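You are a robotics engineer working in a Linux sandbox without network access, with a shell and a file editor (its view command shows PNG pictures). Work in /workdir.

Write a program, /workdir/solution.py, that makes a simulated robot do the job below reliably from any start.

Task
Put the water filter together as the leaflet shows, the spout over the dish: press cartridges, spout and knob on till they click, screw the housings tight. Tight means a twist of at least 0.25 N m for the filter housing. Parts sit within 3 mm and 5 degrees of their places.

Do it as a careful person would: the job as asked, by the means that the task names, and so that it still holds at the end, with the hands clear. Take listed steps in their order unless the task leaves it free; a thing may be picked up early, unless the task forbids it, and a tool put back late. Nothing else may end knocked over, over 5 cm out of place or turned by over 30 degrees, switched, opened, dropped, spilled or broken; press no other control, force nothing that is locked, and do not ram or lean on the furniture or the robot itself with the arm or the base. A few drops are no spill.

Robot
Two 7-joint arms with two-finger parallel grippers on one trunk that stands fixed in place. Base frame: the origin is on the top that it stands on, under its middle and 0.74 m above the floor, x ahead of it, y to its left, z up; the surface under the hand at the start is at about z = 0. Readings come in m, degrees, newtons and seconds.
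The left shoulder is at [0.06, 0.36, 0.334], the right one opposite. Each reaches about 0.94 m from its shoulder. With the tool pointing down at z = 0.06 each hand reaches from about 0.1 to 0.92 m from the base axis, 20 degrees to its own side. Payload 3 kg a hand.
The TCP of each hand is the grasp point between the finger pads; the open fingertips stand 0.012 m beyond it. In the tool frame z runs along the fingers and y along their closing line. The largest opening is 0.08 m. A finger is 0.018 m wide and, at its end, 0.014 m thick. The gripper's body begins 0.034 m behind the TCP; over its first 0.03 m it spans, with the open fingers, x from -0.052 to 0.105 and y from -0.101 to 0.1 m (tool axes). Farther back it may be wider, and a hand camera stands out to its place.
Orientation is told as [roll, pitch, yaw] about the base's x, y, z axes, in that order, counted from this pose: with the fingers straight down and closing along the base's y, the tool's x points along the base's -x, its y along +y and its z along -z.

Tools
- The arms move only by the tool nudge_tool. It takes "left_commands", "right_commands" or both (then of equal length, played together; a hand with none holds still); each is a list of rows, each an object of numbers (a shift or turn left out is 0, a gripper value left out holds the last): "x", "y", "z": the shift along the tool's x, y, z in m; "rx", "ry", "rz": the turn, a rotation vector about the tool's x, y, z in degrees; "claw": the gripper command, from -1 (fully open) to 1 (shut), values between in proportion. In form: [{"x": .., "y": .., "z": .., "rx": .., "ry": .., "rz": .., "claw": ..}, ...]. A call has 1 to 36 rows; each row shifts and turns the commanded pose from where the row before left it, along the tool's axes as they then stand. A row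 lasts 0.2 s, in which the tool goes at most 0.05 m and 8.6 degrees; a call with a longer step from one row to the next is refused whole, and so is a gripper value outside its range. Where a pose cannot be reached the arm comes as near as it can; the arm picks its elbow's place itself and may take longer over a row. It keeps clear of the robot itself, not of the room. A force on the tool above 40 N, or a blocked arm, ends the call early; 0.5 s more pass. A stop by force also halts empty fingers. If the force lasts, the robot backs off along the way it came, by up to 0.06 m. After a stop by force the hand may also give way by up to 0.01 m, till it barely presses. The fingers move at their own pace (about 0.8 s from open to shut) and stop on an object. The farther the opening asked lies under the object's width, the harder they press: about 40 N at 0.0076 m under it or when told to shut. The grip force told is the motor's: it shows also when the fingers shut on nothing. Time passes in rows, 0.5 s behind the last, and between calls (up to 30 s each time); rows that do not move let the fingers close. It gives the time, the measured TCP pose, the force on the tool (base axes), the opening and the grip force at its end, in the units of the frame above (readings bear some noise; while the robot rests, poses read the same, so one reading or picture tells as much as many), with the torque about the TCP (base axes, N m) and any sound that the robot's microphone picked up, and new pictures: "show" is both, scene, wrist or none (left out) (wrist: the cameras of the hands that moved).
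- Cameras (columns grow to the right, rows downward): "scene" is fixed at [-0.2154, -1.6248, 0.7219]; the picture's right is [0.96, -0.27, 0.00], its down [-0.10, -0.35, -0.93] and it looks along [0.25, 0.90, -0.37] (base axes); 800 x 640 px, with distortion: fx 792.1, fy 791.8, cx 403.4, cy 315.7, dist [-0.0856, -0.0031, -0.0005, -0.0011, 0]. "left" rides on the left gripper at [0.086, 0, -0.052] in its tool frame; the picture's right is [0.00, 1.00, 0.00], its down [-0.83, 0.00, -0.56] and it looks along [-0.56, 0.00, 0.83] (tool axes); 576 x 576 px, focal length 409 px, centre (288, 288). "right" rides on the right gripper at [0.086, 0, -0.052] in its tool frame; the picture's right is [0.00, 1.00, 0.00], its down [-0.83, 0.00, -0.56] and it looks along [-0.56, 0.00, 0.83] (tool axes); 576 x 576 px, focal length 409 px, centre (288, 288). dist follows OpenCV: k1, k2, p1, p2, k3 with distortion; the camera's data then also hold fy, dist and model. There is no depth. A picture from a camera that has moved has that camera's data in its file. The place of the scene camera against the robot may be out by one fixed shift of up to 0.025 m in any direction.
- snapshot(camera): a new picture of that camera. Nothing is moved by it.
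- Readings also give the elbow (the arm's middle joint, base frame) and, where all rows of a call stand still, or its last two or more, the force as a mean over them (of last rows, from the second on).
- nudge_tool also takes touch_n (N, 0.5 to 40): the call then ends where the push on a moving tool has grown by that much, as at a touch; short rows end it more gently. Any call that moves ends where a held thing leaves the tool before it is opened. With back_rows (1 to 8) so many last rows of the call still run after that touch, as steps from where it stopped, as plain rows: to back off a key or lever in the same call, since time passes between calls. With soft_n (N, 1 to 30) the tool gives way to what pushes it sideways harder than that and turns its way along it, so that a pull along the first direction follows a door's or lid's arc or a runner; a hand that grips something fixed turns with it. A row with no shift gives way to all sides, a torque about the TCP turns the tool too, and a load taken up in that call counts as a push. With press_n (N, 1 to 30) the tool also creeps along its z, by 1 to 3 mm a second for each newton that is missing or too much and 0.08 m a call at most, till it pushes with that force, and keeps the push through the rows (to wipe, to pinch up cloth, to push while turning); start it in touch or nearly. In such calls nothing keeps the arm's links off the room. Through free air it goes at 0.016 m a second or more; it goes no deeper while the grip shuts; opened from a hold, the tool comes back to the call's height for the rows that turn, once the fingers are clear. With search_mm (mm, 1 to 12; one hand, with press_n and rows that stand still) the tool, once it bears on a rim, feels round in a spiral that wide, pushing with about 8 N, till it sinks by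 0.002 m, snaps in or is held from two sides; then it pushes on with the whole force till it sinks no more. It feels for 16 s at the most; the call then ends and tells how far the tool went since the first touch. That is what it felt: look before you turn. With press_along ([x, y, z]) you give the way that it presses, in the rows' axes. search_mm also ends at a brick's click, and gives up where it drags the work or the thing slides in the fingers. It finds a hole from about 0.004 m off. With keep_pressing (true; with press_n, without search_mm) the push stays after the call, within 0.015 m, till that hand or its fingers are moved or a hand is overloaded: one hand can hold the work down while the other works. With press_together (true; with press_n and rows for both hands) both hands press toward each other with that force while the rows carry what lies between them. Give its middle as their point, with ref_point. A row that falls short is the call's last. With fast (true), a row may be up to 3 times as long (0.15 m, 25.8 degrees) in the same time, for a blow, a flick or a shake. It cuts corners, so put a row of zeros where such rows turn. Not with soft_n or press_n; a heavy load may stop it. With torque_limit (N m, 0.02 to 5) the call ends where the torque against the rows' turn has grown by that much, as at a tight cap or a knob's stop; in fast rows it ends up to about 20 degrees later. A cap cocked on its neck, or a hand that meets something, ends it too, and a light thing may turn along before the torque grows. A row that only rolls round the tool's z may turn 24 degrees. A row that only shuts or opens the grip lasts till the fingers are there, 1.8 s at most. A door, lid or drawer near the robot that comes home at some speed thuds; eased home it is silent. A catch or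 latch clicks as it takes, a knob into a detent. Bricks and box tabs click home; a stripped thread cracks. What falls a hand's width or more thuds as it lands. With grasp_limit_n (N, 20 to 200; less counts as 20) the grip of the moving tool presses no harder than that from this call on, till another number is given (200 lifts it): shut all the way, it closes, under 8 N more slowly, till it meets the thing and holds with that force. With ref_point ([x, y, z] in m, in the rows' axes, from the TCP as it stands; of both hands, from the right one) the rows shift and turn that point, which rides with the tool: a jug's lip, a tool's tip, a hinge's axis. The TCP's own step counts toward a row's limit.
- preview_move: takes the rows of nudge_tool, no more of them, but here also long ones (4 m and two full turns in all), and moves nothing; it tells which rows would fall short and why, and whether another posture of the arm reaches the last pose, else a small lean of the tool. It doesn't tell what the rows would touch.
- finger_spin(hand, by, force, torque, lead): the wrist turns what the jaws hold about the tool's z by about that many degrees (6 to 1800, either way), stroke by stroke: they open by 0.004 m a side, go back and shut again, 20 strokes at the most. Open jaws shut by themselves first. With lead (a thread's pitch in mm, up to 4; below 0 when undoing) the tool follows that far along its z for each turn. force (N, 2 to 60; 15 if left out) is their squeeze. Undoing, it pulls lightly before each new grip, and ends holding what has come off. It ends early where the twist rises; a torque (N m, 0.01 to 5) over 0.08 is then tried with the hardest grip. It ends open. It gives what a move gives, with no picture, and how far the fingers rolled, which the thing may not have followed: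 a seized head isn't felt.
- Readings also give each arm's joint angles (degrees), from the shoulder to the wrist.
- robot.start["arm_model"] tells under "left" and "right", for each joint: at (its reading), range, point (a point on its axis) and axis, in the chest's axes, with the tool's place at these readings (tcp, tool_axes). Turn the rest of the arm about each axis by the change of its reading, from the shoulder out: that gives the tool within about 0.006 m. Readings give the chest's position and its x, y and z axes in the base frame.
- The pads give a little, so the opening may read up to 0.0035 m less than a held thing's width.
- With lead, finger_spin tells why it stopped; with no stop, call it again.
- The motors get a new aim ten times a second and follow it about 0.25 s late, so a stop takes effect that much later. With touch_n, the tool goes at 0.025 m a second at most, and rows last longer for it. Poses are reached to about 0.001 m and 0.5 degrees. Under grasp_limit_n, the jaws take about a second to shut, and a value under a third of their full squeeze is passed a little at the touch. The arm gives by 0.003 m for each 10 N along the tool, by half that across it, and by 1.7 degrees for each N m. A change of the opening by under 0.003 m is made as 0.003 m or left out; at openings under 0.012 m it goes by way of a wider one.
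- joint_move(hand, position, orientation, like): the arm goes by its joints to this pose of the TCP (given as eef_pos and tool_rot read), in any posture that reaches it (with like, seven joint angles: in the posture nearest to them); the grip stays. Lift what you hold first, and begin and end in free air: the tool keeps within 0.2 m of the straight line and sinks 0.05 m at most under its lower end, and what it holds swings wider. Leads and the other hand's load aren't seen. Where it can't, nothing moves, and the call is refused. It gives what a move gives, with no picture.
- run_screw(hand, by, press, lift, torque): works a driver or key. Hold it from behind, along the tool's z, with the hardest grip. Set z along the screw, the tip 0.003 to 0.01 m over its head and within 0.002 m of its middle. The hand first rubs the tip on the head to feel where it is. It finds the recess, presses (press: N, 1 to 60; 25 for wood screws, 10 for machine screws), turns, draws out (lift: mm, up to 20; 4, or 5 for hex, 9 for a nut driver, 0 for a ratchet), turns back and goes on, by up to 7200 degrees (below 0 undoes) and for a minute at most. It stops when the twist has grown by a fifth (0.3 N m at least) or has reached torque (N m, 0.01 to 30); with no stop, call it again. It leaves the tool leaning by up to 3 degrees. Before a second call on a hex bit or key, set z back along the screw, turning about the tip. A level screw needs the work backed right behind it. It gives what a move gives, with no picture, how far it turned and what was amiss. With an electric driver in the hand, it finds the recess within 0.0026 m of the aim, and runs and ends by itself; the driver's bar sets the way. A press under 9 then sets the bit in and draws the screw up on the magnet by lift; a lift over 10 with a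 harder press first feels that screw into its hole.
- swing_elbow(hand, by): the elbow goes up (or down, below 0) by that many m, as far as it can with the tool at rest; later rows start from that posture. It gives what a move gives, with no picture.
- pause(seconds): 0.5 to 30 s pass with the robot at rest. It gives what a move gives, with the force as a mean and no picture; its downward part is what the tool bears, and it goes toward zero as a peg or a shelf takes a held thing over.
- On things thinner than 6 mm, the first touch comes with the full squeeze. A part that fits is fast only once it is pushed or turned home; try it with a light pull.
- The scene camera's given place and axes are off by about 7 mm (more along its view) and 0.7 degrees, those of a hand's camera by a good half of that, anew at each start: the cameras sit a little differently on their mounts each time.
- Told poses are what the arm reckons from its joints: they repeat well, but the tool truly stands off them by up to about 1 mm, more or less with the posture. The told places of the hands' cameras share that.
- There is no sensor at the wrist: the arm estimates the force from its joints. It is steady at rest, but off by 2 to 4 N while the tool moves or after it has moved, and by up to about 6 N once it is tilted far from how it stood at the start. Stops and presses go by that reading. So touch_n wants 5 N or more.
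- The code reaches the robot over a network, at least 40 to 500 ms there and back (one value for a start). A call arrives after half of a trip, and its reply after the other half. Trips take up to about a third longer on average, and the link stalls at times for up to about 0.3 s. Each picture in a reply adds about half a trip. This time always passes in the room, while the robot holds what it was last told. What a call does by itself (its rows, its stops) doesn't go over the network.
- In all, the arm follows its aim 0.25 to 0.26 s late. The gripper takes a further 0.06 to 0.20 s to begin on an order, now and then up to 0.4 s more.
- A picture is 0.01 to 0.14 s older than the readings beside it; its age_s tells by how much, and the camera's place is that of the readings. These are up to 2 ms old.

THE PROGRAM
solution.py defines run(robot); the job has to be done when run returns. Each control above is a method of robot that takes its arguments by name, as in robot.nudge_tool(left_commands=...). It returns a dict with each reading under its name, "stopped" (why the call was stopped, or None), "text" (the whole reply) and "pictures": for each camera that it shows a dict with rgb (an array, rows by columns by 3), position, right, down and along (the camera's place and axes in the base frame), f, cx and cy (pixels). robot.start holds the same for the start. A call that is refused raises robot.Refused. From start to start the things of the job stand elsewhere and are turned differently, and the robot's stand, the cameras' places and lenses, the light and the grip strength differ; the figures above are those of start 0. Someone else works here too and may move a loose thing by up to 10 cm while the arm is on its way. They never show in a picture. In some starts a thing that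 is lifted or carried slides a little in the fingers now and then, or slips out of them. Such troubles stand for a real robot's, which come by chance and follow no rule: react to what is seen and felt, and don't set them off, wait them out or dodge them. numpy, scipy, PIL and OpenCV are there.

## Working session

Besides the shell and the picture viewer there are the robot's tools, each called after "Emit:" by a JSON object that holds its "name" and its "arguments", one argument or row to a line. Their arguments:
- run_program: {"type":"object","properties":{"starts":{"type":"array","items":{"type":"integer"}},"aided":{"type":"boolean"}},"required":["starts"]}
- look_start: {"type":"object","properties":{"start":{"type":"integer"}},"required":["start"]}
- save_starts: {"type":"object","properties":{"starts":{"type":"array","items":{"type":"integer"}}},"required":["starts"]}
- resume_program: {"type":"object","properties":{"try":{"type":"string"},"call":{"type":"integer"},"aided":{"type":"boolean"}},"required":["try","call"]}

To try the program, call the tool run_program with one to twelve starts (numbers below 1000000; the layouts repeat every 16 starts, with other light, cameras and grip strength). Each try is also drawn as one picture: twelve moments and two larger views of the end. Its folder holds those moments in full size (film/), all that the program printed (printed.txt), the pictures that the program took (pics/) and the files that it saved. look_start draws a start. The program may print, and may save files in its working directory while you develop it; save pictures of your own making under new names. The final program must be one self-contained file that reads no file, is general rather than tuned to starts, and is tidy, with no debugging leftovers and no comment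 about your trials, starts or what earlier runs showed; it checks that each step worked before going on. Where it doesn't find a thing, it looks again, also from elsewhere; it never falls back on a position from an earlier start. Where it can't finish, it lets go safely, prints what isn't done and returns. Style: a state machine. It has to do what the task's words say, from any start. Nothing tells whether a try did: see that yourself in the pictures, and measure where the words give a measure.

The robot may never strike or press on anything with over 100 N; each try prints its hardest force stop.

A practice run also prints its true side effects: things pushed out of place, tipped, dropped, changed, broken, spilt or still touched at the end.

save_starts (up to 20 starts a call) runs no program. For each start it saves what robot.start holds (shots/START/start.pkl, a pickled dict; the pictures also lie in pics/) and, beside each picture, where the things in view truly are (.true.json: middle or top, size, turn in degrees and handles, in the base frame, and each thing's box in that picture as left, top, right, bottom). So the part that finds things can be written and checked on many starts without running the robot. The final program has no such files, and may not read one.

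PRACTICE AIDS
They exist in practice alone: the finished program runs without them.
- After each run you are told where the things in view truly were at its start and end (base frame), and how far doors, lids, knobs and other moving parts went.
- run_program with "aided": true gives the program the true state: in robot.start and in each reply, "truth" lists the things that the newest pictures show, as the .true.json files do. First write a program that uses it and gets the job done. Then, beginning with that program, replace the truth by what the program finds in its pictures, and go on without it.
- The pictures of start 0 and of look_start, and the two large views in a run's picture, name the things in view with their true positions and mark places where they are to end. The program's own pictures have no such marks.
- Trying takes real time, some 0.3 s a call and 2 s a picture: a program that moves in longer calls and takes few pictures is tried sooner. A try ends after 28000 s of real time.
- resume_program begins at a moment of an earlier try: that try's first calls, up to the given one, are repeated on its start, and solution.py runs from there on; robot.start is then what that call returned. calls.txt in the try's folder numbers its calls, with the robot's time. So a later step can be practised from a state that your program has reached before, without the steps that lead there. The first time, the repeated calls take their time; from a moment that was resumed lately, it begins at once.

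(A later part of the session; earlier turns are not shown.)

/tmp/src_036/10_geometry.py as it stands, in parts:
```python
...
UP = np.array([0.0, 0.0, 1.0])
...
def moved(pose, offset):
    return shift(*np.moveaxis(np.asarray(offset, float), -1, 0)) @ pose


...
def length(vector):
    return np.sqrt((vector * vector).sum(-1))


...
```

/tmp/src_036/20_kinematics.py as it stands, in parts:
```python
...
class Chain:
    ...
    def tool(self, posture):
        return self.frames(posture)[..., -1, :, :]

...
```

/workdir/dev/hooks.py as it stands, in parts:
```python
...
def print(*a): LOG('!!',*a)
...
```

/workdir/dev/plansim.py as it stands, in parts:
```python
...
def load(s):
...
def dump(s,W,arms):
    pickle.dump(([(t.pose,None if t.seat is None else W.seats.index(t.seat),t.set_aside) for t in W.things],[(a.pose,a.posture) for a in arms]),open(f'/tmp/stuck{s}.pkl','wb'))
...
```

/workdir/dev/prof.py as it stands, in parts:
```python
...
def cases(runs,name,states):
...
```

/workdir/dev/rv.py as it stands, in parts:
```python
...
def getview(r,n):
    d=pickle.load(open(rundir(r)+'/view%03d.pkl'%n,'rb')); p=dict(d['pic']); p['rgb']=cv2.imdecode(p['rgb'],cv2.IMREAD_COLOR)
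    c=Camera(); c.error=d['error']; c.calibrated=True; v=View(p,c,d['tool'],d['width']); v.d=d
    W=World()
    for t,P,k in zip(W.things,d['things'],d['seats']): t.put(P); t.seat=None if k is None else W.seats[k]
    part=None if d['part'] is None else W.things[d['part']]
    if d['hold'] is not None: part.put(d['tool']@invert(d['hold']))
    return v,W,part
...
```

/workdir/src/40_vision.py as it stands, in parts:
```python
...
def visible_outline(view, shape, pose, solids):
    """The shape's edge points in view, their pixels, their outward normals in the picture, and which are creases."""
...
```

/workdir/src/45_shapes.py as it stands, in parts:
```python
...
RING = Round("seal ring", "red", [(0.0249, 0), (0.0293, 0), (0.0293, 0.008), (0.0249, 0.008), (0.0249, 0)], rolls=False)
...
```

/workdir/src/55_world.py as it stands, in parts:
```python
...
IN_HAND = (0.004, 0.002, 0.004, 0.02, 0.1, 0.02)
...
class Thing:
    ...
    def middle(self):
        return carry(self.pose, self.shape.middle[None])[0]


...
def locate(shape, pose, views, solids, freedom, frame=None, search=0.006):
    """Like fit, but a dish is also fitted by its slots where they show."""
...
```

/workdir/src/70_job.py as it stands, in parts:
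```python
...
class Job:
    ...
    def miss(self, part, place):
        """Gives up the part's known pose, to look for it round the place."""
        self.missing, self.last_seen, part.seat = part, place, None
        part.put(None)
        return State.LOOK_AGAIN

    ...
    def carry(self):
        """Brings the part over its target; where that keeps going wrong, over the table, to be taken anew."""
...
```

```bash
cd /workdir; cat src/40_vision.py
```

```text
# ---------------------------------------------------------------------------
# Pictures, and fitting the outlines of known shapes to their edges.
# ---------------------------------------------------------------------------
GREY = (1 / 3, 1 / 3, 1 / 3)
RIPPLE = "ripple"


class Camera:
    """A hand's camera; error is its true pose as seen from its told one."""

    MOUNT = make_pose([0.086, 0, -0.052], np.array([[0, 1, 0], [-0.8264, 0, -0.563], [-0.563, 0, 0.8264]]).T)

    def __init__(self):
        self.error = np.eye(4)
        self.calibrated = False


class View:
    """One picture of a hand's camera."""

    def __init__(self, picture, camera, tool, width):
        axes = np.array([picture["right"], picture["down"], picture["along"]]).T
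        self.told = make_pose(picture["position"], Rotation.from_matrix(axes).as_matrix())
        self.camera, self.tool = camera, tool
        self.focal, self.centre = picture["f"], np.array([picture["cx"], picture["cy"]]) - 0.5
        self.rgb = np.asarray(picture["rgb"], np.uint8)
        self.size = np.array(self.rgb.shape[1::-1])
        self.fingers = [finger.placed(tool) for finger in fingers(width)]
        self.channels, self.masks = {}, {}

    @property
    def pose(self):
        return self.told @ self.camera.error

    def project(self, points):
        local = carry(invert(self.pose), points)
        return local[..., :2] / np.maximum(local[..., 2:], 1e-3) * self.focal + self.centre

    def shows(self, points, solids):
        """Which points lie in the picture with nothing in front of them."""
        pixels, eye = self.project(points), origin(self.pose)
        shown = ((pixels > 3) & (pixels < self.size - 4)).all(-1)
        low, high = np.vstack([points, eye]).min(0), np.vstack([points, eye]).max(0)
        for solid in solids:
            if (solid.low < high).all() and (solid.high > low).all():
                shown &= ~solid.hides(eye, points)
        return shown & (sample(self.finger_mask, pixels) < 0.5)

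    def paint(self, solids, margin=0):
        """A mask of the pixels that the solids cover."""
        mask = np.zeros(self.rgb.shape[:2], np.uint8)
        for solid in solids:
            if (carry(invert(self.pose), solid.corners)[:, 2] > 0.005).any():
                corners = np.clip(self.project(solid.corners), -3e4, 3e4)
                cv2.fillConvexPoly(mask, cv2.convexHull(np.round(corners).astype(np.int32)), 1)
        return cv2.dilate(mask, np.ones((2 * margin + 1,) * 2, np.uint8))

    @property
    def finger_mask(self):
        margin = 15 if self.camera.calibrated else 35
        if margin not in self.masks:
            self.masks[margin] = self.paint(self.fingers, margin)
        return self.masks[margin]

    @cached_property
    def balanced(self):
        """The picture with the colour cast taken out, judged by its nearly grey pixels."""
        rgb = self.rgb.astype(np.float32)
        pixels = rgb[::6, ::6].reshape(-1, 3) + 1
        grey = pixels[(pixels.min(1) > 0.72 * pixels.max(1)) & (pixels.max(1) < 245) & (pixels.min(1) > 25)]
        cast = np.median(grey / grey.mean(1, keepdims=True), 0) if len(grey) > 50 else np.ones(3)
        return cv2.GaussianBlur(rgb / cast.astype(np.float32), (0, 0), 0.7)

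    def channel(self, mix):
        if mix not in self.channels:
            self.channels[mix] = self.ripple() if mix is RIPPLE else self.balanced @ np.float32(mix)
        return self.channels[mix]

    def ripple(self):
        """From 0 on plain ground to 100 where the brightness changes within a few millimetres."""
        grey, scale = np.log(self.channel(GREY) + 15), self.focal / max(origin(self.pose)[2], 0.2)
        change = np.abs(grey - cv2.GaussianBlur(grey, (0, 0), 0.0018 * scale))
        return 100 * ramp(cv2.GaussianBlur(change, (0, 0), 0.0012 * scale), 0.015, 0.06)


def ramp(value, low, high):
    return np.clip((value - low) / (high - low), 0, 1)


def sample(image, pixels):
    return map_coordinates(image, [pixels[..., 1], pixels[..., 0]], order=1, mode="nearest", output=np.float32)


def trace(corners, spacing, closed=True):
    """Points and directions along a polygon."""
    corners = np.asarray(corners, float)
    corners = np.vstack([corners, corners[:1]]) if closed else corners
    sides = np.diff(corners, axis=0)
    ends = np.concatenate([[0], np.cumsum(length(sides))])
    count = max(4, round(ends[-1] / spacing))
    marks = (np.arange(count) + 0.5) * ends[-1] / count
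    index = np.searchsorted(ends, marks) - 1
    return corners[index] + unit(sides)[index] * (marks - ends[index])[:, None], unit(sides)[index]


def joined(traces):
    return tuple(np.vstack(column) for column in zip(*traces))


@dataclass
class Edges:
    """Where the edges of a picture lie against the expected outline."""
    points: np.ndarray
    pulls: np.ndarray
    offsets: np.ndarray
    found: np.ndarray

    def rows(self, frame):
        """How the offsets depend on a small motion of the points, given in the frame's axes."""
        pulls = self.pulls @ frame[:3, :3]
        return np.hstack([pulls, np.cross(carry(invert(frame), self.points), pulls)])

    def weights(self, reach):
        return self.found / (1 + (self.offsets / max(0.6, reach / 4)) ** 2)

    def borne(self, tolerance=0.0):
        """How far an edge bears out each point."""
        return self.found * (np.abs(self.offsets) < max(1.2, tolerance))


def visible_outline(view, shape, pose, solids):
    """The shape's edge points in view, their pixels, their outward normals in the picture, and which are creases."""
    eye = carry(invert(pose), origin(view.pose)[None])[0]
    outline = shape.outline(eye)
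    points, directions = joined([outline] + shape.creases(eye))
    points, directions = carry(pose, points), directions @ pose[:3, :3].T
    shown = np.flatnonzero(view.shows(points, solids))
    points, directions = points[shown], directions[shown]
    pixels = view.project(points)
    normals = unit(view.project(points + 1e-4 * directions) - pixels)[:, ::-1] * [1, -1]
    return points, pixels, normals, shown >= len(outline[0])


def best_slip(view, shape, pose, reach):
    """The shift of the picture that lays the most edges on the shape's outline."""
    _, pixels, normals, _ = visible_outline(view, shape, pose, [])
    smooth = cv2.GaussianBlur(view.channel(GREY), (0, 0), 1.0)
    slopes = np.pad(np.stack(np.gradient(smooth)[::-1], -1), [(reach, reach), (reach, reach), (0, 0)])
    votes = np.zeros((2 * reach + 1,) * 2)
    for (column, row), normal in zip(np.round(pixels).astype(int), normals):
        votes += np.minimum(np.abs(slopes[row:row + len(votes), column:column + len(votes)] @ normal), 12)
    return np.array(np.unravel_index(votes.argmax(), votes.shape))[::-1] - reach


def falls(image, across, along):
    """How the image falls over 2 pixels, along each row of spots across an edge."""
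    profiles = sum(sample(image, across + side * along[:, None]) for side in (-1.5, 0, 1.5)) / 3
    return profiles[:, :-4] - profiles[:, 4:]


def outermost(fall, strongest, contrast):
    """The last clear peak in each row: on a mirroring thing, the stronger ones may be reflections."""
    peaks = (fall > 1.5 * contrast) & (fall > 0.15 * fall.max(1, keepdims=True))
    peaks[:, 1:] &= fall[:, 1:] >= fall[:, :-1]
    return np.where(peaks.any(1), fall.shape[1] - 1 - peaks[:, ::-1].argmax(1), strongest)


def find_edges(view, shape, pose, solids, reach, slip=(0, 0)):
    """Searches across the shape's outline, up to reach pixels to either side."""
    points, pixels, normals, creased = visible_outline(view, shape, pose, solids)
    steps = np.arange(-reach - 1.5, reach + 1.6, 0.5)
    along = normals[:, ::-1] * [1, -1]
    across = pixels[:, None] + slip + normals[:, None] * steps[:, None]
    fall, steps = falls(view.channel(shape.mix), across, along), steps[2:-2]
    fall = fall if shape.signed else np.abs(fall)
    if creased.any():
        grey_fall = falls(view.channel(GREY), across[creased], along[creased])
        fall[creased] = np.maximum(np.abs(fall[creased]), np.abs(grey_fall))
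    best = (fall * (1 - 0.4 * (steps / steps[-1]) ** 2)).argmax(1)
    if shape.shiny:
        best = outermost(fall, best, shape.contrast)
    peak = fall[np.arange(len(best)), best]
    shares = np.maximum(fall - 0.7 * peak[:, None], 0) * (np.abs(steps - steps[best, None]) < 1.6)
    offsets = (shares * steps).sum(1) / (shares.sum(1) + 1e-9) + normals @ slip
    found = np.clip(peak / shape.contrast - 0.5, 0, 1) * (best > 0) * (best < len(steps) - 1)
    pulls = np.stack([((view.project(points + 1e-5 * axis) - pixels) * normals).sum(1) / 1e-5
                      for axis in np.eye(3)], -1)
    return Edges(points, pulls, offsets, found)


def fit(shape, pose, views, solids, freedom, frame=None, search=0.006):
    """Moves the shape onto its edges in the views.

    Freedom tells how far it may shift (m) and turn (rad) along the axes of the frame.
    Returns the pose and the share of the outline in view that is borne out by edges.
    """
    frame = shift(*carry(pose, shape.middle[None])[0]) if frame is None else frame
    motion, stiffness = np.zeros(6), np.diag(1 / np.square(freedom))
    for share in (1, 0.7, 0.5, 0.3, 0.2, 0.1, 0.1):
        now = frame @ small_motion(motion) @ invert(frame) @ pose
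        matrix, pull, borne, total = stiffness.copy(), -stiffness @ motion, 0, 0
        for view in views:
            scale = view.focal / length(origin(now) - origin(view.pose))
            reach = max(2.0, max(share * search, 1.5 * shape.tolerance) * scale)
            edges = find_edges(view, shape, now, solids, reach)
            rows, weights = edges.rows(frame), edges.weights(reach) / 4
            matrix += rows.T @ (rows * weights[:, None])
            pull += rows.T @ (edges.offsets * weights)
            borne += edges.borne(shape.tolerance * scale).sum()
            total += len(edges.points)
        motion += np.linalg.solve(matrix, pull)
    return frame @ small_motion(motion) @ invert(frame) @ pose, borne / max(total, 20)
```

```bash
cd /workdir; python3 dev/rv.py x 035_start87:34 039_start127:59 039_start127:68 041_start143:76 041_start150:86 041_start150:106
```

```text
(no output)
```

View /workdir/v/a.png

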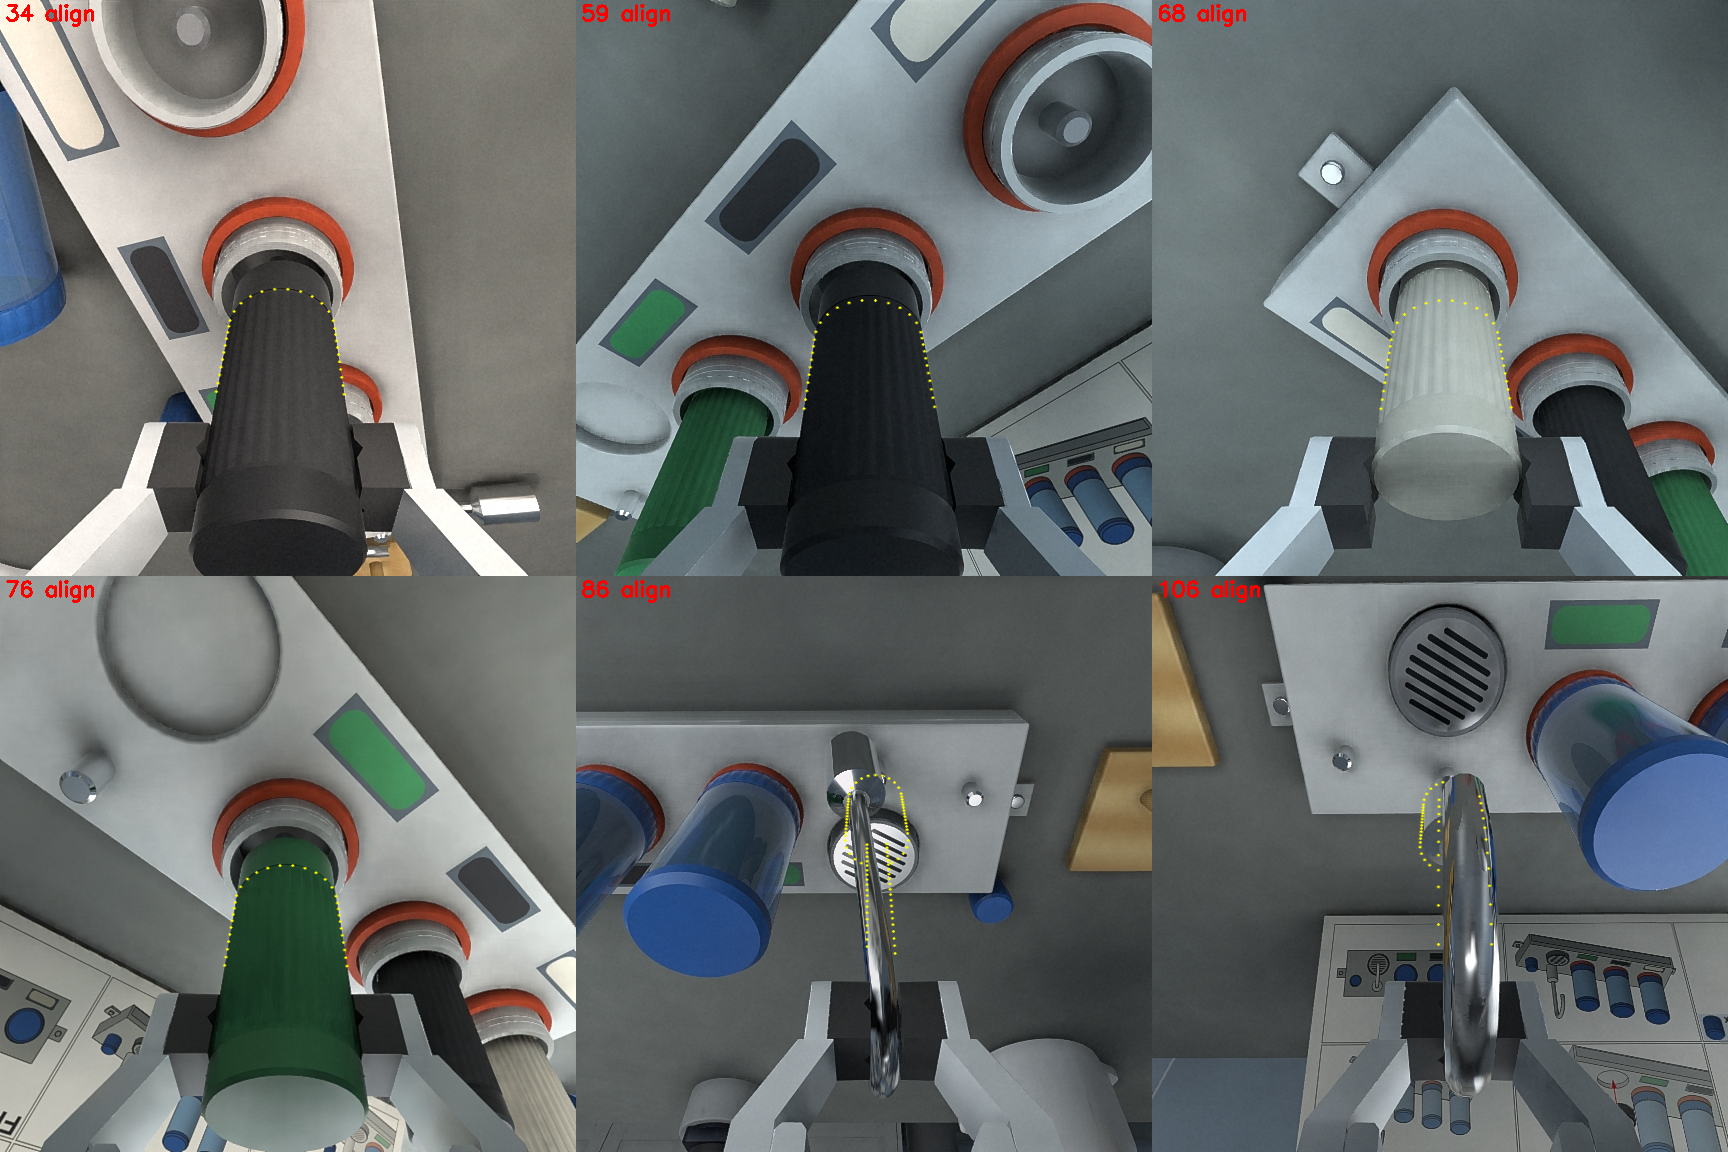

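```bash
cd /workdir; cat src/45_shapes.py; grep -n "def fingers" -A14 src/*.py
```

```text
# ---------------------------------------------------------------------------
# The things on the table. A part's frame lies in the middle of the end that
# goes down when it is fitted, with z up along its axis.
# ---------------------------------------------------------------------------
DECK, NECK_TOP = 0.030, 0.0525
NECKS = [(0.008, y) for y in (0.140, 0.055, -0.030)]
LABELS = [(-0.041, y) for _, y in NECKS]
RECESS, SPOUT_POST, KNOB_POST = (-0.021, -0.102), (0.034, -0.102), (0.020, -0.158)
UPRIGHT = np.eye(4)
MIXES = {"red": (1, -0.5, -0.5), "green": (-0.5, 1, -0.5), "blue": (-1, 0, 1), "wood": (1, 0, -1),
         "white": GREY, "black": tuple(-share for share in GREY), "busy": GREY}


def rectangle(x, y, z, half_x, half_y):
    return [(x + i * half_x, y + j * half_y, z) for i, j in ((-1, -1), (1, -1), (1, 1), (-1, 1))]


def chamfered(radius, height, foot, head):
    """The profile of a cylinder whose rims are cut back by so much."""
    return [(0, 0), (radius - foot, 0), (radius, foot), (radius, height - head), (radius - head, height), (0, height)]


class Shape:
    """What a thing looks like: its colour cue, its solids and the ways it can lie (pose, headings)."""

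    def __init__(self, name, cue, solids, lies):
        self.name, self.cue, self.solids, self.lies = name, cue, solids, lies
        self.mix, self.signed, self.shiny = MIXES[cue], cue not in ("busy", "white"), False
        self.contrast, self.tolerance = 6 if cue in ("white", "black", "busy") else 10, 0.0006
        corners = np.vstack([solid.corners for solid in solids])
        self.middle = (corners.min(0) + corners.max(0)) / 2

    def creases(self, eye):
        """The lines in view that lie within the outline."""
        return []


class Fixture(Shape):
    """A shape whose outline is a fixed set of lines."""

    def __init__(self, name, cue, solids, headings, lines, inside, outside):
        super().__init__(name, cue, solids, [(UPRIGHT, headings)])
        self.signed, self.lines = False, joined(lines)
        self.inside, self.outside = joined(inside)[0], joined(outside)[0]

    def probes(self, lie):
        """Points that bear the shape's cue, and points round it that don't."""
        return self.inside, self.outside

    def outline(self, eye):
        return self.lines


class Round(Shape):
    """A turned shape.

    Its profile runs in (radius, z) from the inside of its foot outward, up and inward.
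    Seams are circles that show on its flank; plate is the radius of one on its top.
    """

    def __init__(self, name, cue, profile, rolls=True, seams=(), plate=None):
        self.profile, self.seams, self.plate = np.array(profile, float), seams, plate
        self.radius, self.height = self.profile.max(0).tolist()
        self.flipped = shift(z=self.height) @ turn(0, 180)
        self.lying = shift(z=self.radius) @ turn(1, 90) @ shift(z=-self.height / 2)
        super().__init__(name, cue, [post(0, 0, 0, self.height, self.radius)],
                         [(UPRIGHT, [0])] + [(self.lying, range(0, 180, 10))] * rolls)
        size = min(self.radius, self.height / 2)
        spread = circle(0, 0, 0, self.radius - size, 1 if size == self.radius else 24)
        levels = np.linspace(size, self.height - size, 1 + math.ceil((self.height - 2 * size) / size * 1.5))
        self.balls = np.array([(x, y, z, size) for x, y, _ in spread for z in levels])

    def leaning(self, degrees):
        """The pose in which it leans by that much on one of its rims."""
        pose = turn(1, degrees)
        return moved(pose, -carry(pose, self.solids[0].corners)[:, 2].min() * UP)

    def probes(self, lie):
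        if lie is self.lying:
            inside = [trace(rectangle(0, 0, self.radius, self.height / 2 - 0.004, self.radius * share), 0.008)
                      for share in (0.2, 0.75)]
            outside = [trace(rectangle(0, 0, self.radius, self.height / 2 + 0.009, self.radius + 0.007), 0.008)]
        elif lie is self.flipped or self.profile[0, 0] > 0:
            inside = [trace(circle(0, 0, self.height, self.radius - 0.0025), 0.006)]
            outside = [trace(circle(0, 0, self.height, self.radius + step), 0.01) for step in (-0.013, 0.008)]
        else:
            inside = [trace(circle(0, 0, z, self.radius * share), 0.008)
                      for z, share in ((self.height, 0.3), (self.height, 0.75), (self.height / 2, 0.6))]
            outside = [trace(circle(0, 0, self.height, self.radius + 0.008), 0.008)]
        return joined(inside)[0], joined(outside)[0]

    @cached_property
    def outward(self):
        return circle(0, 0, 0, 1, max(24, round(1600 * self.radius)))

    def outline(self, eye):
        """The rims and flanks that part the faces turned to the eye from the others."""
        out, lines = self.outward, []
        radii, heights = self.profile.T
        facing = ((out @ eye - radii[:-1, None]) * np.diff(heights)[:, None]
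                  - ((eye[2] - heights[:-1]) * np.diff(radii))[:, None]) > 0
        for i in range(int(radii[0] == 0), len(facing)):
            if not (self.plate and eye[2] > self.height and heights[i] == self.height):
                way = facing[i - 1].astype(int) - facing[i]
                rim, along = out * radii[i] + UP * heights[i], np.cross(UP, out) * way[:, None]
                lines.append((rim[way != 0], along[way != 0]))
            if heights[i + 1] - heights[i] > 0.004 and np.hypot(*eye[:2]) > radii[i] * 1.05:
                for side in (1, -1):
                    angle = math.atan2(eye[1], eye[0]) + side * math.acos(radii[i] / np.hypot(*eye[:2]))
                    ends = [(radii[i] * math.cos(angle), radii[i] * math.sin(angle), z) for z in heights[i:i + 2]]
                    lines.append(trace(ends[::-side], 0.003, closed=False))
        return joined(lines)

    def creases(self, eye):
        out = self.outward
        front = out[out @ eye > self.radius]
        lines = [(front * radius + UP * z, np.cross(UP, front)) for radius, z in self.seams
                 if 0.003 < z < self.height - 0.003 or (eye[2] - z) * (z - self.height / 2) > 0]
        if self.plate and eye[2] > self.height:
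            lines += [(out * self.plate + UP * self.height, np.cross(UP, out))] * 2
        return lines


class Grille(Round):
    """The dish with its slots, which run along x."""

    def __init__(self, dish):
        super().__init__(dish.name, dish.cue, dish.profile, plate=dish.plate)
        end = circle(0, 0, self.height, 0.00125, 12)[np.arange(-3, 4)]
        self.slots = [np.vstack([end + (half, 0, 0), (end + (half, 0, 0)) * [-1, -1, 1]]) + (0, 0.0058 * row, 0)
                      for row, half in enumerate((0.0101, 0.0153, 0.0179, 0.0187, 0.0179, 0.0153, 0.0101), -3)]
        self.marks = [trace(slot, 0.003) for slot in self.slots]

    def creases(self, eye):
        return super().creases(eye) + self.marks


class Spout(Shape):
    """A collar and a bent tube; the hook points along -x."""

    def __init__(self):
        self.radius, self.height, self.gauge, self.loop = 0.013, 0.15, 0.004, shift(-0.028, 0, 0.118)
        self.collar = Round("collar", "busy", chamfered(self.radius, 0.04, 0.0005, 0.0015))
        self.tube = trace(self.spine(5), 0.003, False)
        spine = self.spine(30)
        lying = [shift(-0.075, 0, 0.013) @ turn(1, 93.6) @ turn(2, side) for side in (90, -90)]
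        super().__init__("spout", "busy", self.collar.solids + [rod(a, b, 0.0045) for a, b in zip(spine, spine[1:])],
                         [(lie, range(0, 360, 5)) for lie in lying] + [(UPRIGHT, range(0, 360, 15))])
        self.shiny, self.tolerance = True, 0.001
        self.balls = np.vstack([self.collar.balls, np.insert(self.tube[0][::3], 3, self.gauge, 1)])

    def spine(self, step):
        """The tube's middle line, with a corner every so many degrees of the hook."""
        hook = origin(self.loop @ turn(1, -np.arange(0, 181, step)) @ shift(0.028))
        return np.vstack([[0, 0, 0.04], hook, hook[-1] - 0.01 * UP])

    def probes(self, lie):
        points, along = (column[::3] for column in self.tube)
        across = np.cross(along, [0, 1, 0]) if lie[2, 2] < 0.5 else np.array([0, 1, 0])
        collar = np.array([(x, 0, z) for x in (-0.007, 0.007) for z in (0.005, 0.015, 0.025, 0.035)])
        outside = [points + 0.013 * across, points - 0.013 * across, collar * [3.2, 1, 1]]
        return carry(lie, np.vstack([points, collar])), carry(lie, np.vstack(outside))

    def outline(self, eye):
        points, along = self.tube
        across = unit(np.cross(along, eye - points)) * self.gauge
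        clear = np.abs((unit(eye - points) * along).sum(1)) < 0.93
        flanks = [((points + side * across)[clear], -side * along[clear]) for side in (1, -1)]
        points, along = joined([self.collar.outline(eye)] + flanks)
        shown = ~np.any([solid.hides(eye, points, 0.02) for solid in self.solids], 0)
        return points[shown], along[shown]


def on_leaflet(*spots):
    """Points of the leaflet's slanted face, given across it and up it."""
    return [(up * 0.5, across, up * 0.866) for across, up in spots]


BASE = Fixture(
    "base", "white",
    [box((-0.058, 0.058), (-0.185, 0.185), (0, DECK)), box((-0.013, 0.013), (-0.208, 0.208), (0, 0.007)),
     post(*SPOUT_POST, DECK, 0.0503, 0.006), post(*KNOB_POST, DECK, 0.044, 0.005)]
    + [post(*neck, DECK, NECK_TOP, 0.0235) for neck in NECKS],
    range(-60, 61, 2),
    [trace(rectangle(0, 0, DECK, 0.058, 0.185), 0.008), trace(circle(*RECESS, DECK, 0.0293, 72), 0.006)]
    + [trace(rectangle(*label, DECK, 0.0097, 0.025), 0.006) for label in LABELS]
    + [trace(circle(*neck, NECK_TOP, 0.020, 72), 0.005) for neck in NECKS],
    [trace(rectangle(0, 0, DECK, 0.05, 0.177), 0.03)], [trace(rectangle(0, 0, DECK, 0.07, 0.2), 0.03)])
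DECK_TOP = box((-0.054, 0.054), (-0.181, 0.181), (DECK - 0.001, DECK))
DECK_MARKS = [post(*RECESS, 0.022, DECK, 0.031)] + [
    box((x - 0.011, x + 0.011), (y - 0.026, y + 0.026), (DECK - 0.001, DECK)) for x, y in LABELS]
RULES = ([trace(on_leaflet((-0.202, up), (0.202, up)), 0.012, False) for up in (0.001, 0.010, 0.097, 0.185)]
         + [trace(on_leaflet((y, 0.010), (y, 0.185)), 0.012, False)
            for y in (-0.21, -0.202, -0.0675, 0.0675, 0.202, 0.21)])
LEAFLET = Fixture(
    "leaflet", "busy", [Solid([(x, y, z) for y in (-0.21, 0.21) for x, z in ((0, 0), (0.153, 0.265), (0.193, 0))])],
    range(-45, 46, 1), RULES, RULES + [trace(on_leaflet((-0.19, 0.045), (0.19, 0.045)), 0.012, False)],
    [trace([(-0.014, -0.21, 0), (-0.014, 0.21, 0)], 0.012, False)]
    + [trace(on_leaflet((y, 0), (y, 0.15)), 0.012, False) for y in (-0.225, 0.225)])
REST = Fixture(
    "spout rest", "wood",
    [box((-0.045, 0.045), (-0.035, 0.035), (0, 0.008)), box((-0.025, 0.025), (-0.006, 0.006), (0, 0.028))],
    range(0, 180, 6), [trace(rectangle(0, 0, 0.008, 0.045, 0.035), 0.005)],
    [trace(rectangle(0, 0, 0.008, 0.04, 0.03), 0.01)], [trace(rectangle(0, 0, 0.008, 0.051, 0.041), 0.01)])

RING = Round("seal ring", "red", [(0.0249, 0), (0.0293, 0), (0.0293, 0.008), (0.0249, 0.008), (0.0249, 0)], rolls=False)
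CARTRIDGES = [Round(f"{colour} cartridge", colour, chamfered(0.0171, 0.085, 0.0008, 0.0006),
                    seams=[(0.0167, 0.0004), (0.0167, 0.0847)]) for colour in ("white", "black", "green")]
HOUSING = Round("housing", "blue", chamfered(0.0282, 0.098, 0.0001, 0.0022), seams=[(0.028, 0.016), (0.028, 0.09)])
DISH = Round("dish", "busy", chamfered(0.028, 0.02, 0.001, 0.001), plate=0.025)
DISH.lies.append((DISH.flipped, [0]))  # Of its plain underside, only the rim stands out.
GRILLE = Grille(DISH)
KNOB = Round("knob", "blue", chamfered(0.0145, 0.026, 0.0002, 0.002))
SPOUT = Spout()
src/30_solids.py:76:def fingers(width):
src/30_solids.py-77-    """Both fingers as solids in the tool frame."""
src/30_solids.py-78-    return [Solid((FINGER + [0, width / 2, 0]) * [1, side, 1]) for side in (1, -1)]
src/30_solids.py-79-
src/30_solids.py-80-
src/30_solids.py-81-def arm_column(x, y):
src/30_solids.py-82-    """The part of an arm that stays in place, from its foot to its shoulder."""
src/30_solids.py-83-    return [box((x - 0.16, x + 0.01), (y - 0.1, y + 0.1), (0, 0.015)), post(x, y, 0, 0.14, 0.075),
src/30_solids.py-84-            box((x - 0.15, x), (y - 0.08, y + 0.08), (0, 0.1)), post(x, y, 0.14, 0.22, 0.062),
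src/30_solids.py-85-            post(x, y, 0.22, 0.40, 0.1), rod((x, y, 0.32), (x + 0.04, 0.65 * y, 0.32), 0.075)]
src/30_solids.py-86-
src/30_solids.py-87-
src/30_solids.py-88-def from_column(points):
src/30_solids.py-89-    """The level way from the nearer arm's column to the points."""
src/30_solids.py-90-    return points * [1, 1, 0] - [COLUMN_X, 0, 0] - np.copysign([0, COLUMN_Y, 0], points)
```

```bash
cd /workdir; cat > dev/slide.py <<'E'
# slide.py k : multi-start in-hand fits on recorded ALIGN views
import sys; sys.path.insert(0,'/workdir/dev')
from rv import *
import re
k=int(sys.argv[1]); cases=[]
for f in sorted(glob.glob('/workdir/runs/0[34]*/log.txt')):
    run=f.split('/')[-2]; seen=set()
    for l in open(f):
        m=re.match(r'\s+v(\d+) fit (\w+) d\(.*truth-fit',l)
        if m and m[2]!='base' and m[1] not in seen: seen.add(m[1]); cases.append((run,int(m[1])))
out=[]
for run,n in cases[k::2]:
    v,W,part=getview(run,n); tool=v.tool; sh=part.shape; p0=part.pose
    if sh in(RING,): continue
    T=np.array([t['centre'] for t in v.d['truth']]); c=lambda P: carry(P,sh.middle[None])[0]
    t=T[length(T-c(p0)).argmin()]
    res=[]
    for name,way in (('0',0*UP),('g',-UP),('z',tool[:3,2]),('a',-p0[:3,2]),('b',p0[:3,2])):
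        for s in ((0,) if name=='0' else (0.009,0.018,0.027,0.036)):
            if name in 'zab' and any(abs(way@w-1)<0.01 for w in {'z':[-UP],'a':[-UP,tool[:3,2]],'b':[-UP,tool[:3,2]]}[name]): continue
            P,sup=locate(sh,moved(p0,s*way),[v],[],IN_HAND,tool)
            res.append((name,s,P,sup,len(visible_outline(v,sh,P,[])[0]),t-c(P)))
    out.append((run,n,sh.name,tool,p0,res))
pickle.dump(out,open(f'/tmp/slide{k}.pkl','wb'))
E
time (OMP_NUM_THREADS=1 python3 dev/slide.py 0 & OMP_NUM_THREADS=1 python3 dev/slide.py 1; wait)
```

```text
real	2m40.236s
user	5m3.165s
sys	0m5.533s
```

```bash
cd /workdir; cat > /tmp/an.py <<'E'
import pickle,numpy as np
D=pickle.load(open('/tmp/slide0.pkl','rb'))+pickle.load(open('/tmp/slide1.pkl','rb'))
L=lambda e: 1000*np.linalg.norm(e)
print(len(D))
for run,n,name,tool,p0,res in sorted(D,key=lambda d:d[2]):
    if L(res[0][5])>9:
        b=min(res,key=lambda r:L(r[5])); s=max(res,key=lambda r:r[3]); e=max(res,key=lambda r:(r[3]-0.25)*r[4])
        f=lambda r:'%s%2.0f s%.2f n%d e%.0f'%(r[0],r[1]*1000,r[3],r[4],L(r[5]))
        print(run[:3]+run[9:],n,name[:5],'tz%.1f pz%.1f'%(tool[2,2],p0[2,2]),'|',f(res[0]),'| best',f(b),'| sup',f(s),'| ev',f(e))
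E
python3 /tmp/an.py
```

```text
1517
03587 34 black tz-1.0 pz1.0 | 0 0 s1.00 n32 e17 | best g18 s0.71 n50 e1 | sup 0 0 s1.00 n32 e17 | ev 0 0 s1.00 n32 e17
039122 45 black tz-0.5 pz1.0 | 0 0 s0.00 n12 e34 | best g27 s0.45 n11 e7 | sup g27 s0.45 n11 e7 | ev g27 s0.45 n11 e7
039129 52 black tz-1.0 pz1.0 | 0 0 s0.89 n34 e16 | best g18 s0.65 n51 e1 | sup 0 0 s0.89 n34 e16 | ev 0 0 s0.89 n34 e16
039122 47 black tz-0.5 pz1.0 | 0 0 s0.00 n12 e34 | best g27 s0.50 n11 e7 | sup g27 s0.50 n11 e7 | ev g27 s0.50 n11 e7
039127 59 black tz-1.0 pz1.0 | 0 0 s1.00 n34 e17 | best g18 s0.66 n51 e1 | sup 0 0 s1.00 n34 e17 | ev 0 0 s1.00 n34 e17
03256 76 dish tz-0.5 pz1.0 | 0 0 s0.48 n54 e12 | best b 9 s0.24 n59 e2 | sup z 9 s0.54 n60 e9 | ev z 9 s0.54 n60 e9
03138 63 green tz-0.5 pz1.0 | 0 0 s0.00 n12 e36 | best g36 s0.00 n13 e8 | sup z18 s0.02 n52 e35 | ev b36 s0.00 n0 e72
03253 56 green tz-1.0 pz1.0 | 0 0 s0.54 n32 e19 | best g18 s0.59 n48 e2 | sup g18 s0.59 n48 e2 | ev g18 s0.59 n48 e2
03581 47 green tz-1.0 pz1.0 | 0 0 s0.63 n31 e18 | best g18 s0.66 n57 e2 | sup g18 s0.66 n57 e2 | ev g18 s0.66 n57 e2
036105 152 green tz-1.0 pz1.0 | 0 0 s0.52 n32 e19 | best g18 s0.70 n50 e1 | sup g 9 s0.71 n50 e1 | ev g 9 s0.71 n50 e1
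039126 54 green tz-1.0 pz1.0 | 0 0 s0.54 n32 e18 | best g18 s0.55 n53 e2 | sup g18 s0.55 n53 e2 | ev g18 s0.55 n53 e2
041143 78 green tz-1.0 pz1.0 | 0 0 s0.69 n32 e18 | best g18 s0.72 n49 e1 | sup g18 s0.72 n49 e1 | ev g18 s0.72 n49 e1
03138 65 green tz-0.5 pz1.0 | 0 0 s0.00 n12 e36 | best g36 s0.00 n13 e8 | sup z18 s0.02 n53 e36 | ev b36 s0.00 n0 e72
036105 154 green tz-1.0 pz1.0 | 0 0 s0.57 n32 e17 | best g 9 s0.73 n50 e1 | sup g18 s0.73 n50 e1 | ev g18 s0.73 n50 e1
039126 52 green tz-1.0 pz1.0 | 0 0 s0.63 n32 e18 | best g18 s0.60 n56 e2 | sup 0 0 s0.63 n32 e18 | ev g18 s0.60 n56 e2
041143 76 green tz-1.0 pz1.0 | 0 0 s0.66 n32 e19 | best g18 s0.69 n51 e1 | sup g18 s0.69 n51 e1 | ev g18 s0.69 n51 e1
036109 85 housi tz-0.7 pz1.0 | 0 0 s0.07 n106 e11 | best b 9 s0.19 n89 e9 | sup z18 s0.23 n115 e15 | ev z18 s0.23 n115 e15
034117 94 housi tz-0.5 pz1.0 | 0 0 s0.49 n75 e16 | best g18 s0.41 n87 e5 | sup g27 s0.52 n73 e7 | ev g 9 s0.51 n82 e11
036109 83 housi tz-0.7 pz1.0 | 0 0 s0.16 n93 e10 | best b 9 s0.37 n95 e5 | sup b 9 s0.37 n95 e5 | ev b 9 s0.37 n95 e5
03015 28 spout tz-1.0 pz-0.1 | 0 0 s0.76 n82 e10 | best 0 0 s0.76 n82 e10 | sup 0 0 s0.76 n82 e10 | ev 0 0 s0.76 n82 e10
03136 95 spout tz-1.0 pz-0.1 | 0 0 s0.36 n47 e14 | best 0 0 s0.36 n47 e14 | sup z18 s0.45 n68 e25 | ev z18 s0.45 n68 e25
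03141 28 spout tz-1.0 pz-0.1 | 0 0 s0.30 n50 e19 | best z18 s0.25 n60 e6 | sup z 9 s0.38 n55 e14 | ev z 9 s0.38 n55 e14
03261 95 spout tz-0.9 pz-0.1 | 0 0 s0.57 n86 e10 | best b 9 s0.60 n87 e10 | sup z 9 s0.64 n89 e12 | ev z 9 s0.64 n89 e12
03581 110 spout tz-1.0 pz1.0 | 0 0 s0.45 n89 e47 | best 0 0 s0.45 n89 e47 | sup g18 s0.45 n101 e53 | ev g18 s0.45 n101 e53
039121 43 spout tz-1.0 pz-0.1 | 0 0 s0.38 n50 e17 | best g18 s0.51 n58 e5 | sup z 9 s0.53 n55 e10 | ev z 9 s0.53 n55 e10
041145 82 spout tz-1.0 pz1.0 | 0 0 s0.64 n85 e30 | best g27 s0.73 n105 e1 | sup b 9 s0.75 n79 e41 | ev g27 s0.73 n105 e1
041150 86 spout tz-1.0 pz1.0 | 0 0 s0.49 n85 e29 | best g27 s0.38 n105 e7 | sup b18 s0.51 n73 e47 | ev 0 0 s0.49 n85 e29
041150 90 spout tz-1.0 pz1.0 | 0 0 s0.50 n79 e35 | best g27 s0.42 n99 e13 | sup b27 s0.56 n64 e57 | ev b27 s0.56 n64 e57
03136 93 spout tz-1.0 pz-0.1 | 0 0 s0.22 n40 e17 | best g 9 s0.25 n57 e14 | sup g 9 s0.25 n57 e14 | ev g 9 s0.25 n57 e14
03136 97 spout tz-0.9 pz-0.1 | 0 0 s0.40 n47 e14 | best 0 0 s0.40 n47 e14 | sup z 9 s0.49 n62 e19 | ev z 9 s0.49 n62 e19
03357 28 spout tz-1.0 pz-0.1 | 0 0 s0.38 n39 e15 | best g 9 s0.24 n46 e10 | sup 0 0 s0.38 n39 e15 | ev 0 0 s0.38 n39 e15
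03581 107 spout tz-0.2 pz1.0 | 0 0 s0.30 n46 e48 | best b 9 s0.30 n47 e47 | sup b18 s0.36 n49 e49 | ev b18 s0.36 n49 e49
03589 28 spout tz-1.0 pz-0.1 | 0 0 s0.37 n46 e12 | best g 9 s0.50 n51 e4 | sup g 9 s0.50 n51 e4 | ev g 9 s0.50 n51 e4
041150 88 spout tz-1.0 pz1.0 | 0 0 s0.42 n82 e32 | best g27 s0.42 n103 e13 | sup b27 s0.49 n68 e53 | ev g27 s0.42 n103 e13
041150 92 spout tz-1.0 pz1.0 | 0 0 s0.41 n79 e32 | best g27 s0.50 n97 e12 | sup g18 s0.53 n91 e15 | ev g18 s0.53 n91 e15
03015 55 white tz-1.0 pz1.0 | 0 0 s0.86 n34 e17 | best g18 s0.95 n49 e1 | sup g 9 s0.95 n49 e1 | ev g 9 s0.95 n49 e1
03580 71 white tz-0.5 pz1.0 | 0 0 s0.20 n7 e16 | best z18 s0.00 n79 e5 | sup g18 s0.65 n13 e10 | ev g18 s0.65 n13 e10
039127 68 white tz-1.0 pz1.0 | 0 0 s0.70 n34 e36 | best g36 s0.84 n71 e0 | sup g36 s0.84 n71 e0 | ev g36 s0.84 n71 e0
039130 59 white tz-1.0 pz1.0 | 0 0 s0.74 n34 e30 | best g36 s0.82 n67 e1 | sup g36 s0.82 n67 e1 | ev g36 s0.82 n67 e1
041147 49 white tz-0.7 pz1.0 | 0 0 s0.35 n54 e21 | best z27 s0.45 n65 e6 | sup b18 s0.59 n36 e33 | ev z18 s0.50 n61 e7
034117 54 white tz-1.0 pz1.0 | 0 0 s0.89 n30 e18 | best g18 s0.87 n56 e1 | sup 0 0 s0.89 n30 e18 | ev g18 s0.87 n56 e1
03580 73 white tz-0.5 pz1.0 | 0 0 s0.25 n8 e16 | best z18 s0.00 n79 e6 | sup g18 s0.65 n13 e9 | ev g18 s0.65 n13 e9
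041147 51 white tz-0.8 pz1.0 | 0 0 s0.51 n54 e15 | best z18 s0.48 n61 e7 | sup b18 s0.52 n38 e27 | ev z18 s0.48 n61 e7
```

```bash
cd /workdir; cat > /tmp/an.py <<'E'
import pickle,numpy as np,collections
D=pickle.load(open('/tmp/slide0.pkl','rb'))+pickle.load(open('/tmp/slide1.pkl','rb'))
L=lambda e: 1000*np.linalg.norm(e)
for ways in ('g','gz'):
  for c,fac,add,ms in ((0.25,1.1,1,0.4),(0.25,1.2,2,0.4),(0.25,1.3,3,0.4),(0.1,1.2,2,0.45),(0.1,1.3,2,0.45),(0.35,1.2,2,0.45),(0.35,1.4,3,0.45)):
    good=collections.Counter();bad=collections.Counter();miss=collections.Counter();B=[]
    for run,n,name,tool,p0,res in D:
        ev=lambda r:(r[3]-c)*r[4]
        o=[r for r in res[1:] if r[0] in ways and r[3]>ms]
        b=max(o,key=ev,default=res[0]); b=b if ev(b)>fac*max(ev(res[0]),0)+add else res[0]
        k=name[:5]+('T' if tool[2,2]<-0.93 and p0[2,2]>0.9 else '')
        if L(b[5])>L(res[0][5])+3: bad[k]+=1; B.append((run,n,round(L(b[5]))))
        elif L(b[5])<L(res[0][5])-3: good[k]+=1
        elif L(b[5])>12: miss[k]+=1
    print(ways,c,fac,add,'good',dict(good),'bad',dict(bad),'miss',dict(miss))
E
python3 /tmp/an.py
```

```text
g 0.25 1.1 1 good {'whiteT': 5, 'greenT': 8, 'white': 2, 'spout': 3, 'black': 2, 'spoutT': 3, 'housi': 1} bad {'white': 5, 'spoutT': 10, 'housi': 13, 'knob': 2, 'spout': 2, 'dish': 2, 'green': 3, 'black': 4, 'blackT': 1, 'knobT': 1} miss {'spout': 6, 'green': 2, 'blackT': 3, 'white': 2, 'spoutT': 2}
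g 0.25 1.2 2 good {'whiteT': 5, 'greenT': 8, 'white': 2, 'spout': 3, 'black': 2, 'spoutT': 2} bad {'spoutT': 4, 'housi': 11, 'knob': 1, 'white': 2, 'dish': 1, 'green': 2, 'knobT': 1, 'black': 1} miss {'spout': 6, 'green': 2, 'spoutT': 4, 'blackT': 3, 'white': 2, 'housi': 1}
g 0.25 1.3 3 good {'whiteT': 5, 'greenT': 8, 'white': 2, 'spout': 2, 'spoutT': 2} bad {'housi': 10, 'green': 1, 'spoutT': 1, 'black': 1} miss {'spout': 6, 'green': 2, 'spoutT': 4, 'blackT': 3, 'black': 2, 'white': 2, 'housi': 1}
g 0.1 1.2 2 good {'whiteT': 5, 'greenT': 8, 'white': 2, 'spout': 3, 'spoutT': 2, 'black': 1} bad {'housi': 13, 'knob': 1, 'white': 4, 'dish': 1, 'green': 1, 'black': 2, 'blackT': 1, 'knobT': 1, 'spoutT': 1} miss {'spout': 6, 'green': 2, 'spoutT': 4, 'blackT': 3, 'black': 1, 'white': 2, 'housi': 1}
g 0.1 1.3 2 good {'whiteT': 5, 'greenT': 8, 'white': 2, 'spout': 2, 'spoutT': 2, 'black': 1} bad {'housi': 12, 'knob': 1, 'white': 3, 'dish': 1, 'green': 1, 'knobT': 1, 'black': 1} miss {'spout': 6, 'green': 2, 'spoutT': 4, 'blackT': 3, 'black': 1, 'white': 2, 'housi': 1}
g 0.35 1.2 2 good {'whiteT': 5, 'greenT': 8, 'white': 2, 'spout': 3, 'spoutT': 2} bad {'spoutT': 5, 'housi': 10, 'knob': 1, 'spout': 1, 'dish': 1, 'green': 2, 'black': 1} miss {'spout': 6, 'green': 2, 'spoutT': 4, 'blackT': 3, 'black': 2, 'white': 2, 'housi': 1}
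g 0.35 1.4 3 good {'whiteT': 5, 'white': 2, 'greenT': 4, 'spout': 2, 'spoutT': 2} bad {'housi': 7, 'green': 1, 'spoutT': 1} miss {'spout': 6, 'green': 2, 'greenT': 4, 'spoutT': 4, 'blackT': 3, 'black': 2, 'white': 2, 'housi': 1}
gz 0.25 1.1 1 good {'whiteT': 5, 'greenT': 8, 'white': 3, 'spout': 3, 'black': 2, 'spoutT': 3, 'housi': 1} bad {'white': 7, 'spout': 4, 'spoutT': 10, 'housi': 16, 'knob': 2, 'dish': 3, 'green': 3, 'black': 4, 'blackT': 1, 'knobT': 1} miss {'green': 2, 'spout': 5, 'blackT': 3, 'spoutT': 2, 'white': 1}
gz 0.25 1.2 2 good {'whiteT': 5, 'greenT': 8, 'white': 3, 'spout': 3, 'black': 2, 'spoutT': 2} bad {'spout': 2, 'spoutT': 4, 'housi': 12, 'knob': 1, 'white': 4, 'dish': 1, 'green': 2, 'knobT': 1, 'black': 1} miss {'green': 2, 'spout': 4, 'spoutT': 4, 'blackT': 3, 'housi': 1, 'white': 1}
gz 0.25 1.3 3 good {'whiteT': 5, 'greenT': 8, 'white': 3, 'spout': 3, 'spoutT': 2} bad {'spout': 2, 'housi': 11, 'green': 1, 'spoutT': 1, 'white': 1, 'black': 1} miss {'green': 2, 'spout': 4, 'spoutT': 4, 'blackT': 3, 'black': 2, 'housi': 1, 'white': 1}
gz 0.1 1.2 2 good {'whiteT': 5, 'greenT': 8, 'white': 3, 'spout': 3, 'spoutT': 2, 'black': 1} bad {'spout': 3, 'housi': 17, 'knob': 1, 'white': 6, 'dish': 2, 'green': 1, 'black': 2, 'blackT': 1, 'knobT': 1, 'spoutT': 1} miss {'green': 2, 'spout': 4, 'spoutT': 4, 'blackT': 3, 'black': 1, 'housi': 1, 'white': 1}
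gz 0.1 1.3 2 good {'whiteT': 5, 'greenT': 8, 'white': 3, 'spout': 3, 'spoutT': 2, 'black': 1} bad {'spout': 3, 'housi': 16, 'knob': 1, 'white': 4, 'dish': 2, 'green': 1, 'knobT': 1, 'black': 1} miss {'green': 2, 'spout': 4, 'spoutT': 4, 'blackT': 3, 'black': 1, 'housi': 1, 'white': 1}
gz 0.35 1.2 2 good {'whiteT': 5, 'greenT': 8, 'white': 3, 'spout': 3, 'spoutT': 2} bad {'spout': 2, 'spoutT': 5, 'housi': 11, 'knob': 1, 'dish': 1, 'green': 2, 'white': 2, 'black': 1} miss {'green': 2, 'spout': 5, 'spoutT': 4, 'blackT': 3, 'black': 2, 'housi': 1, 'white': 1}
gz 0.35 1.4 3 good {'whiteT': 5, 'white': 3, 'greenT': 4, 'spout': 3, 'spoutT': 2} bad {'spout': 2, 'housi': 7, 'green': 1, 'spoutT': 1, 'white': 1} miss {'green': 2, 'spout': 4, 'greenT': 4, 'spoutT': 4, 'blackT': 3, 'black': 2, 'housi': 1, 'white': 1}
```

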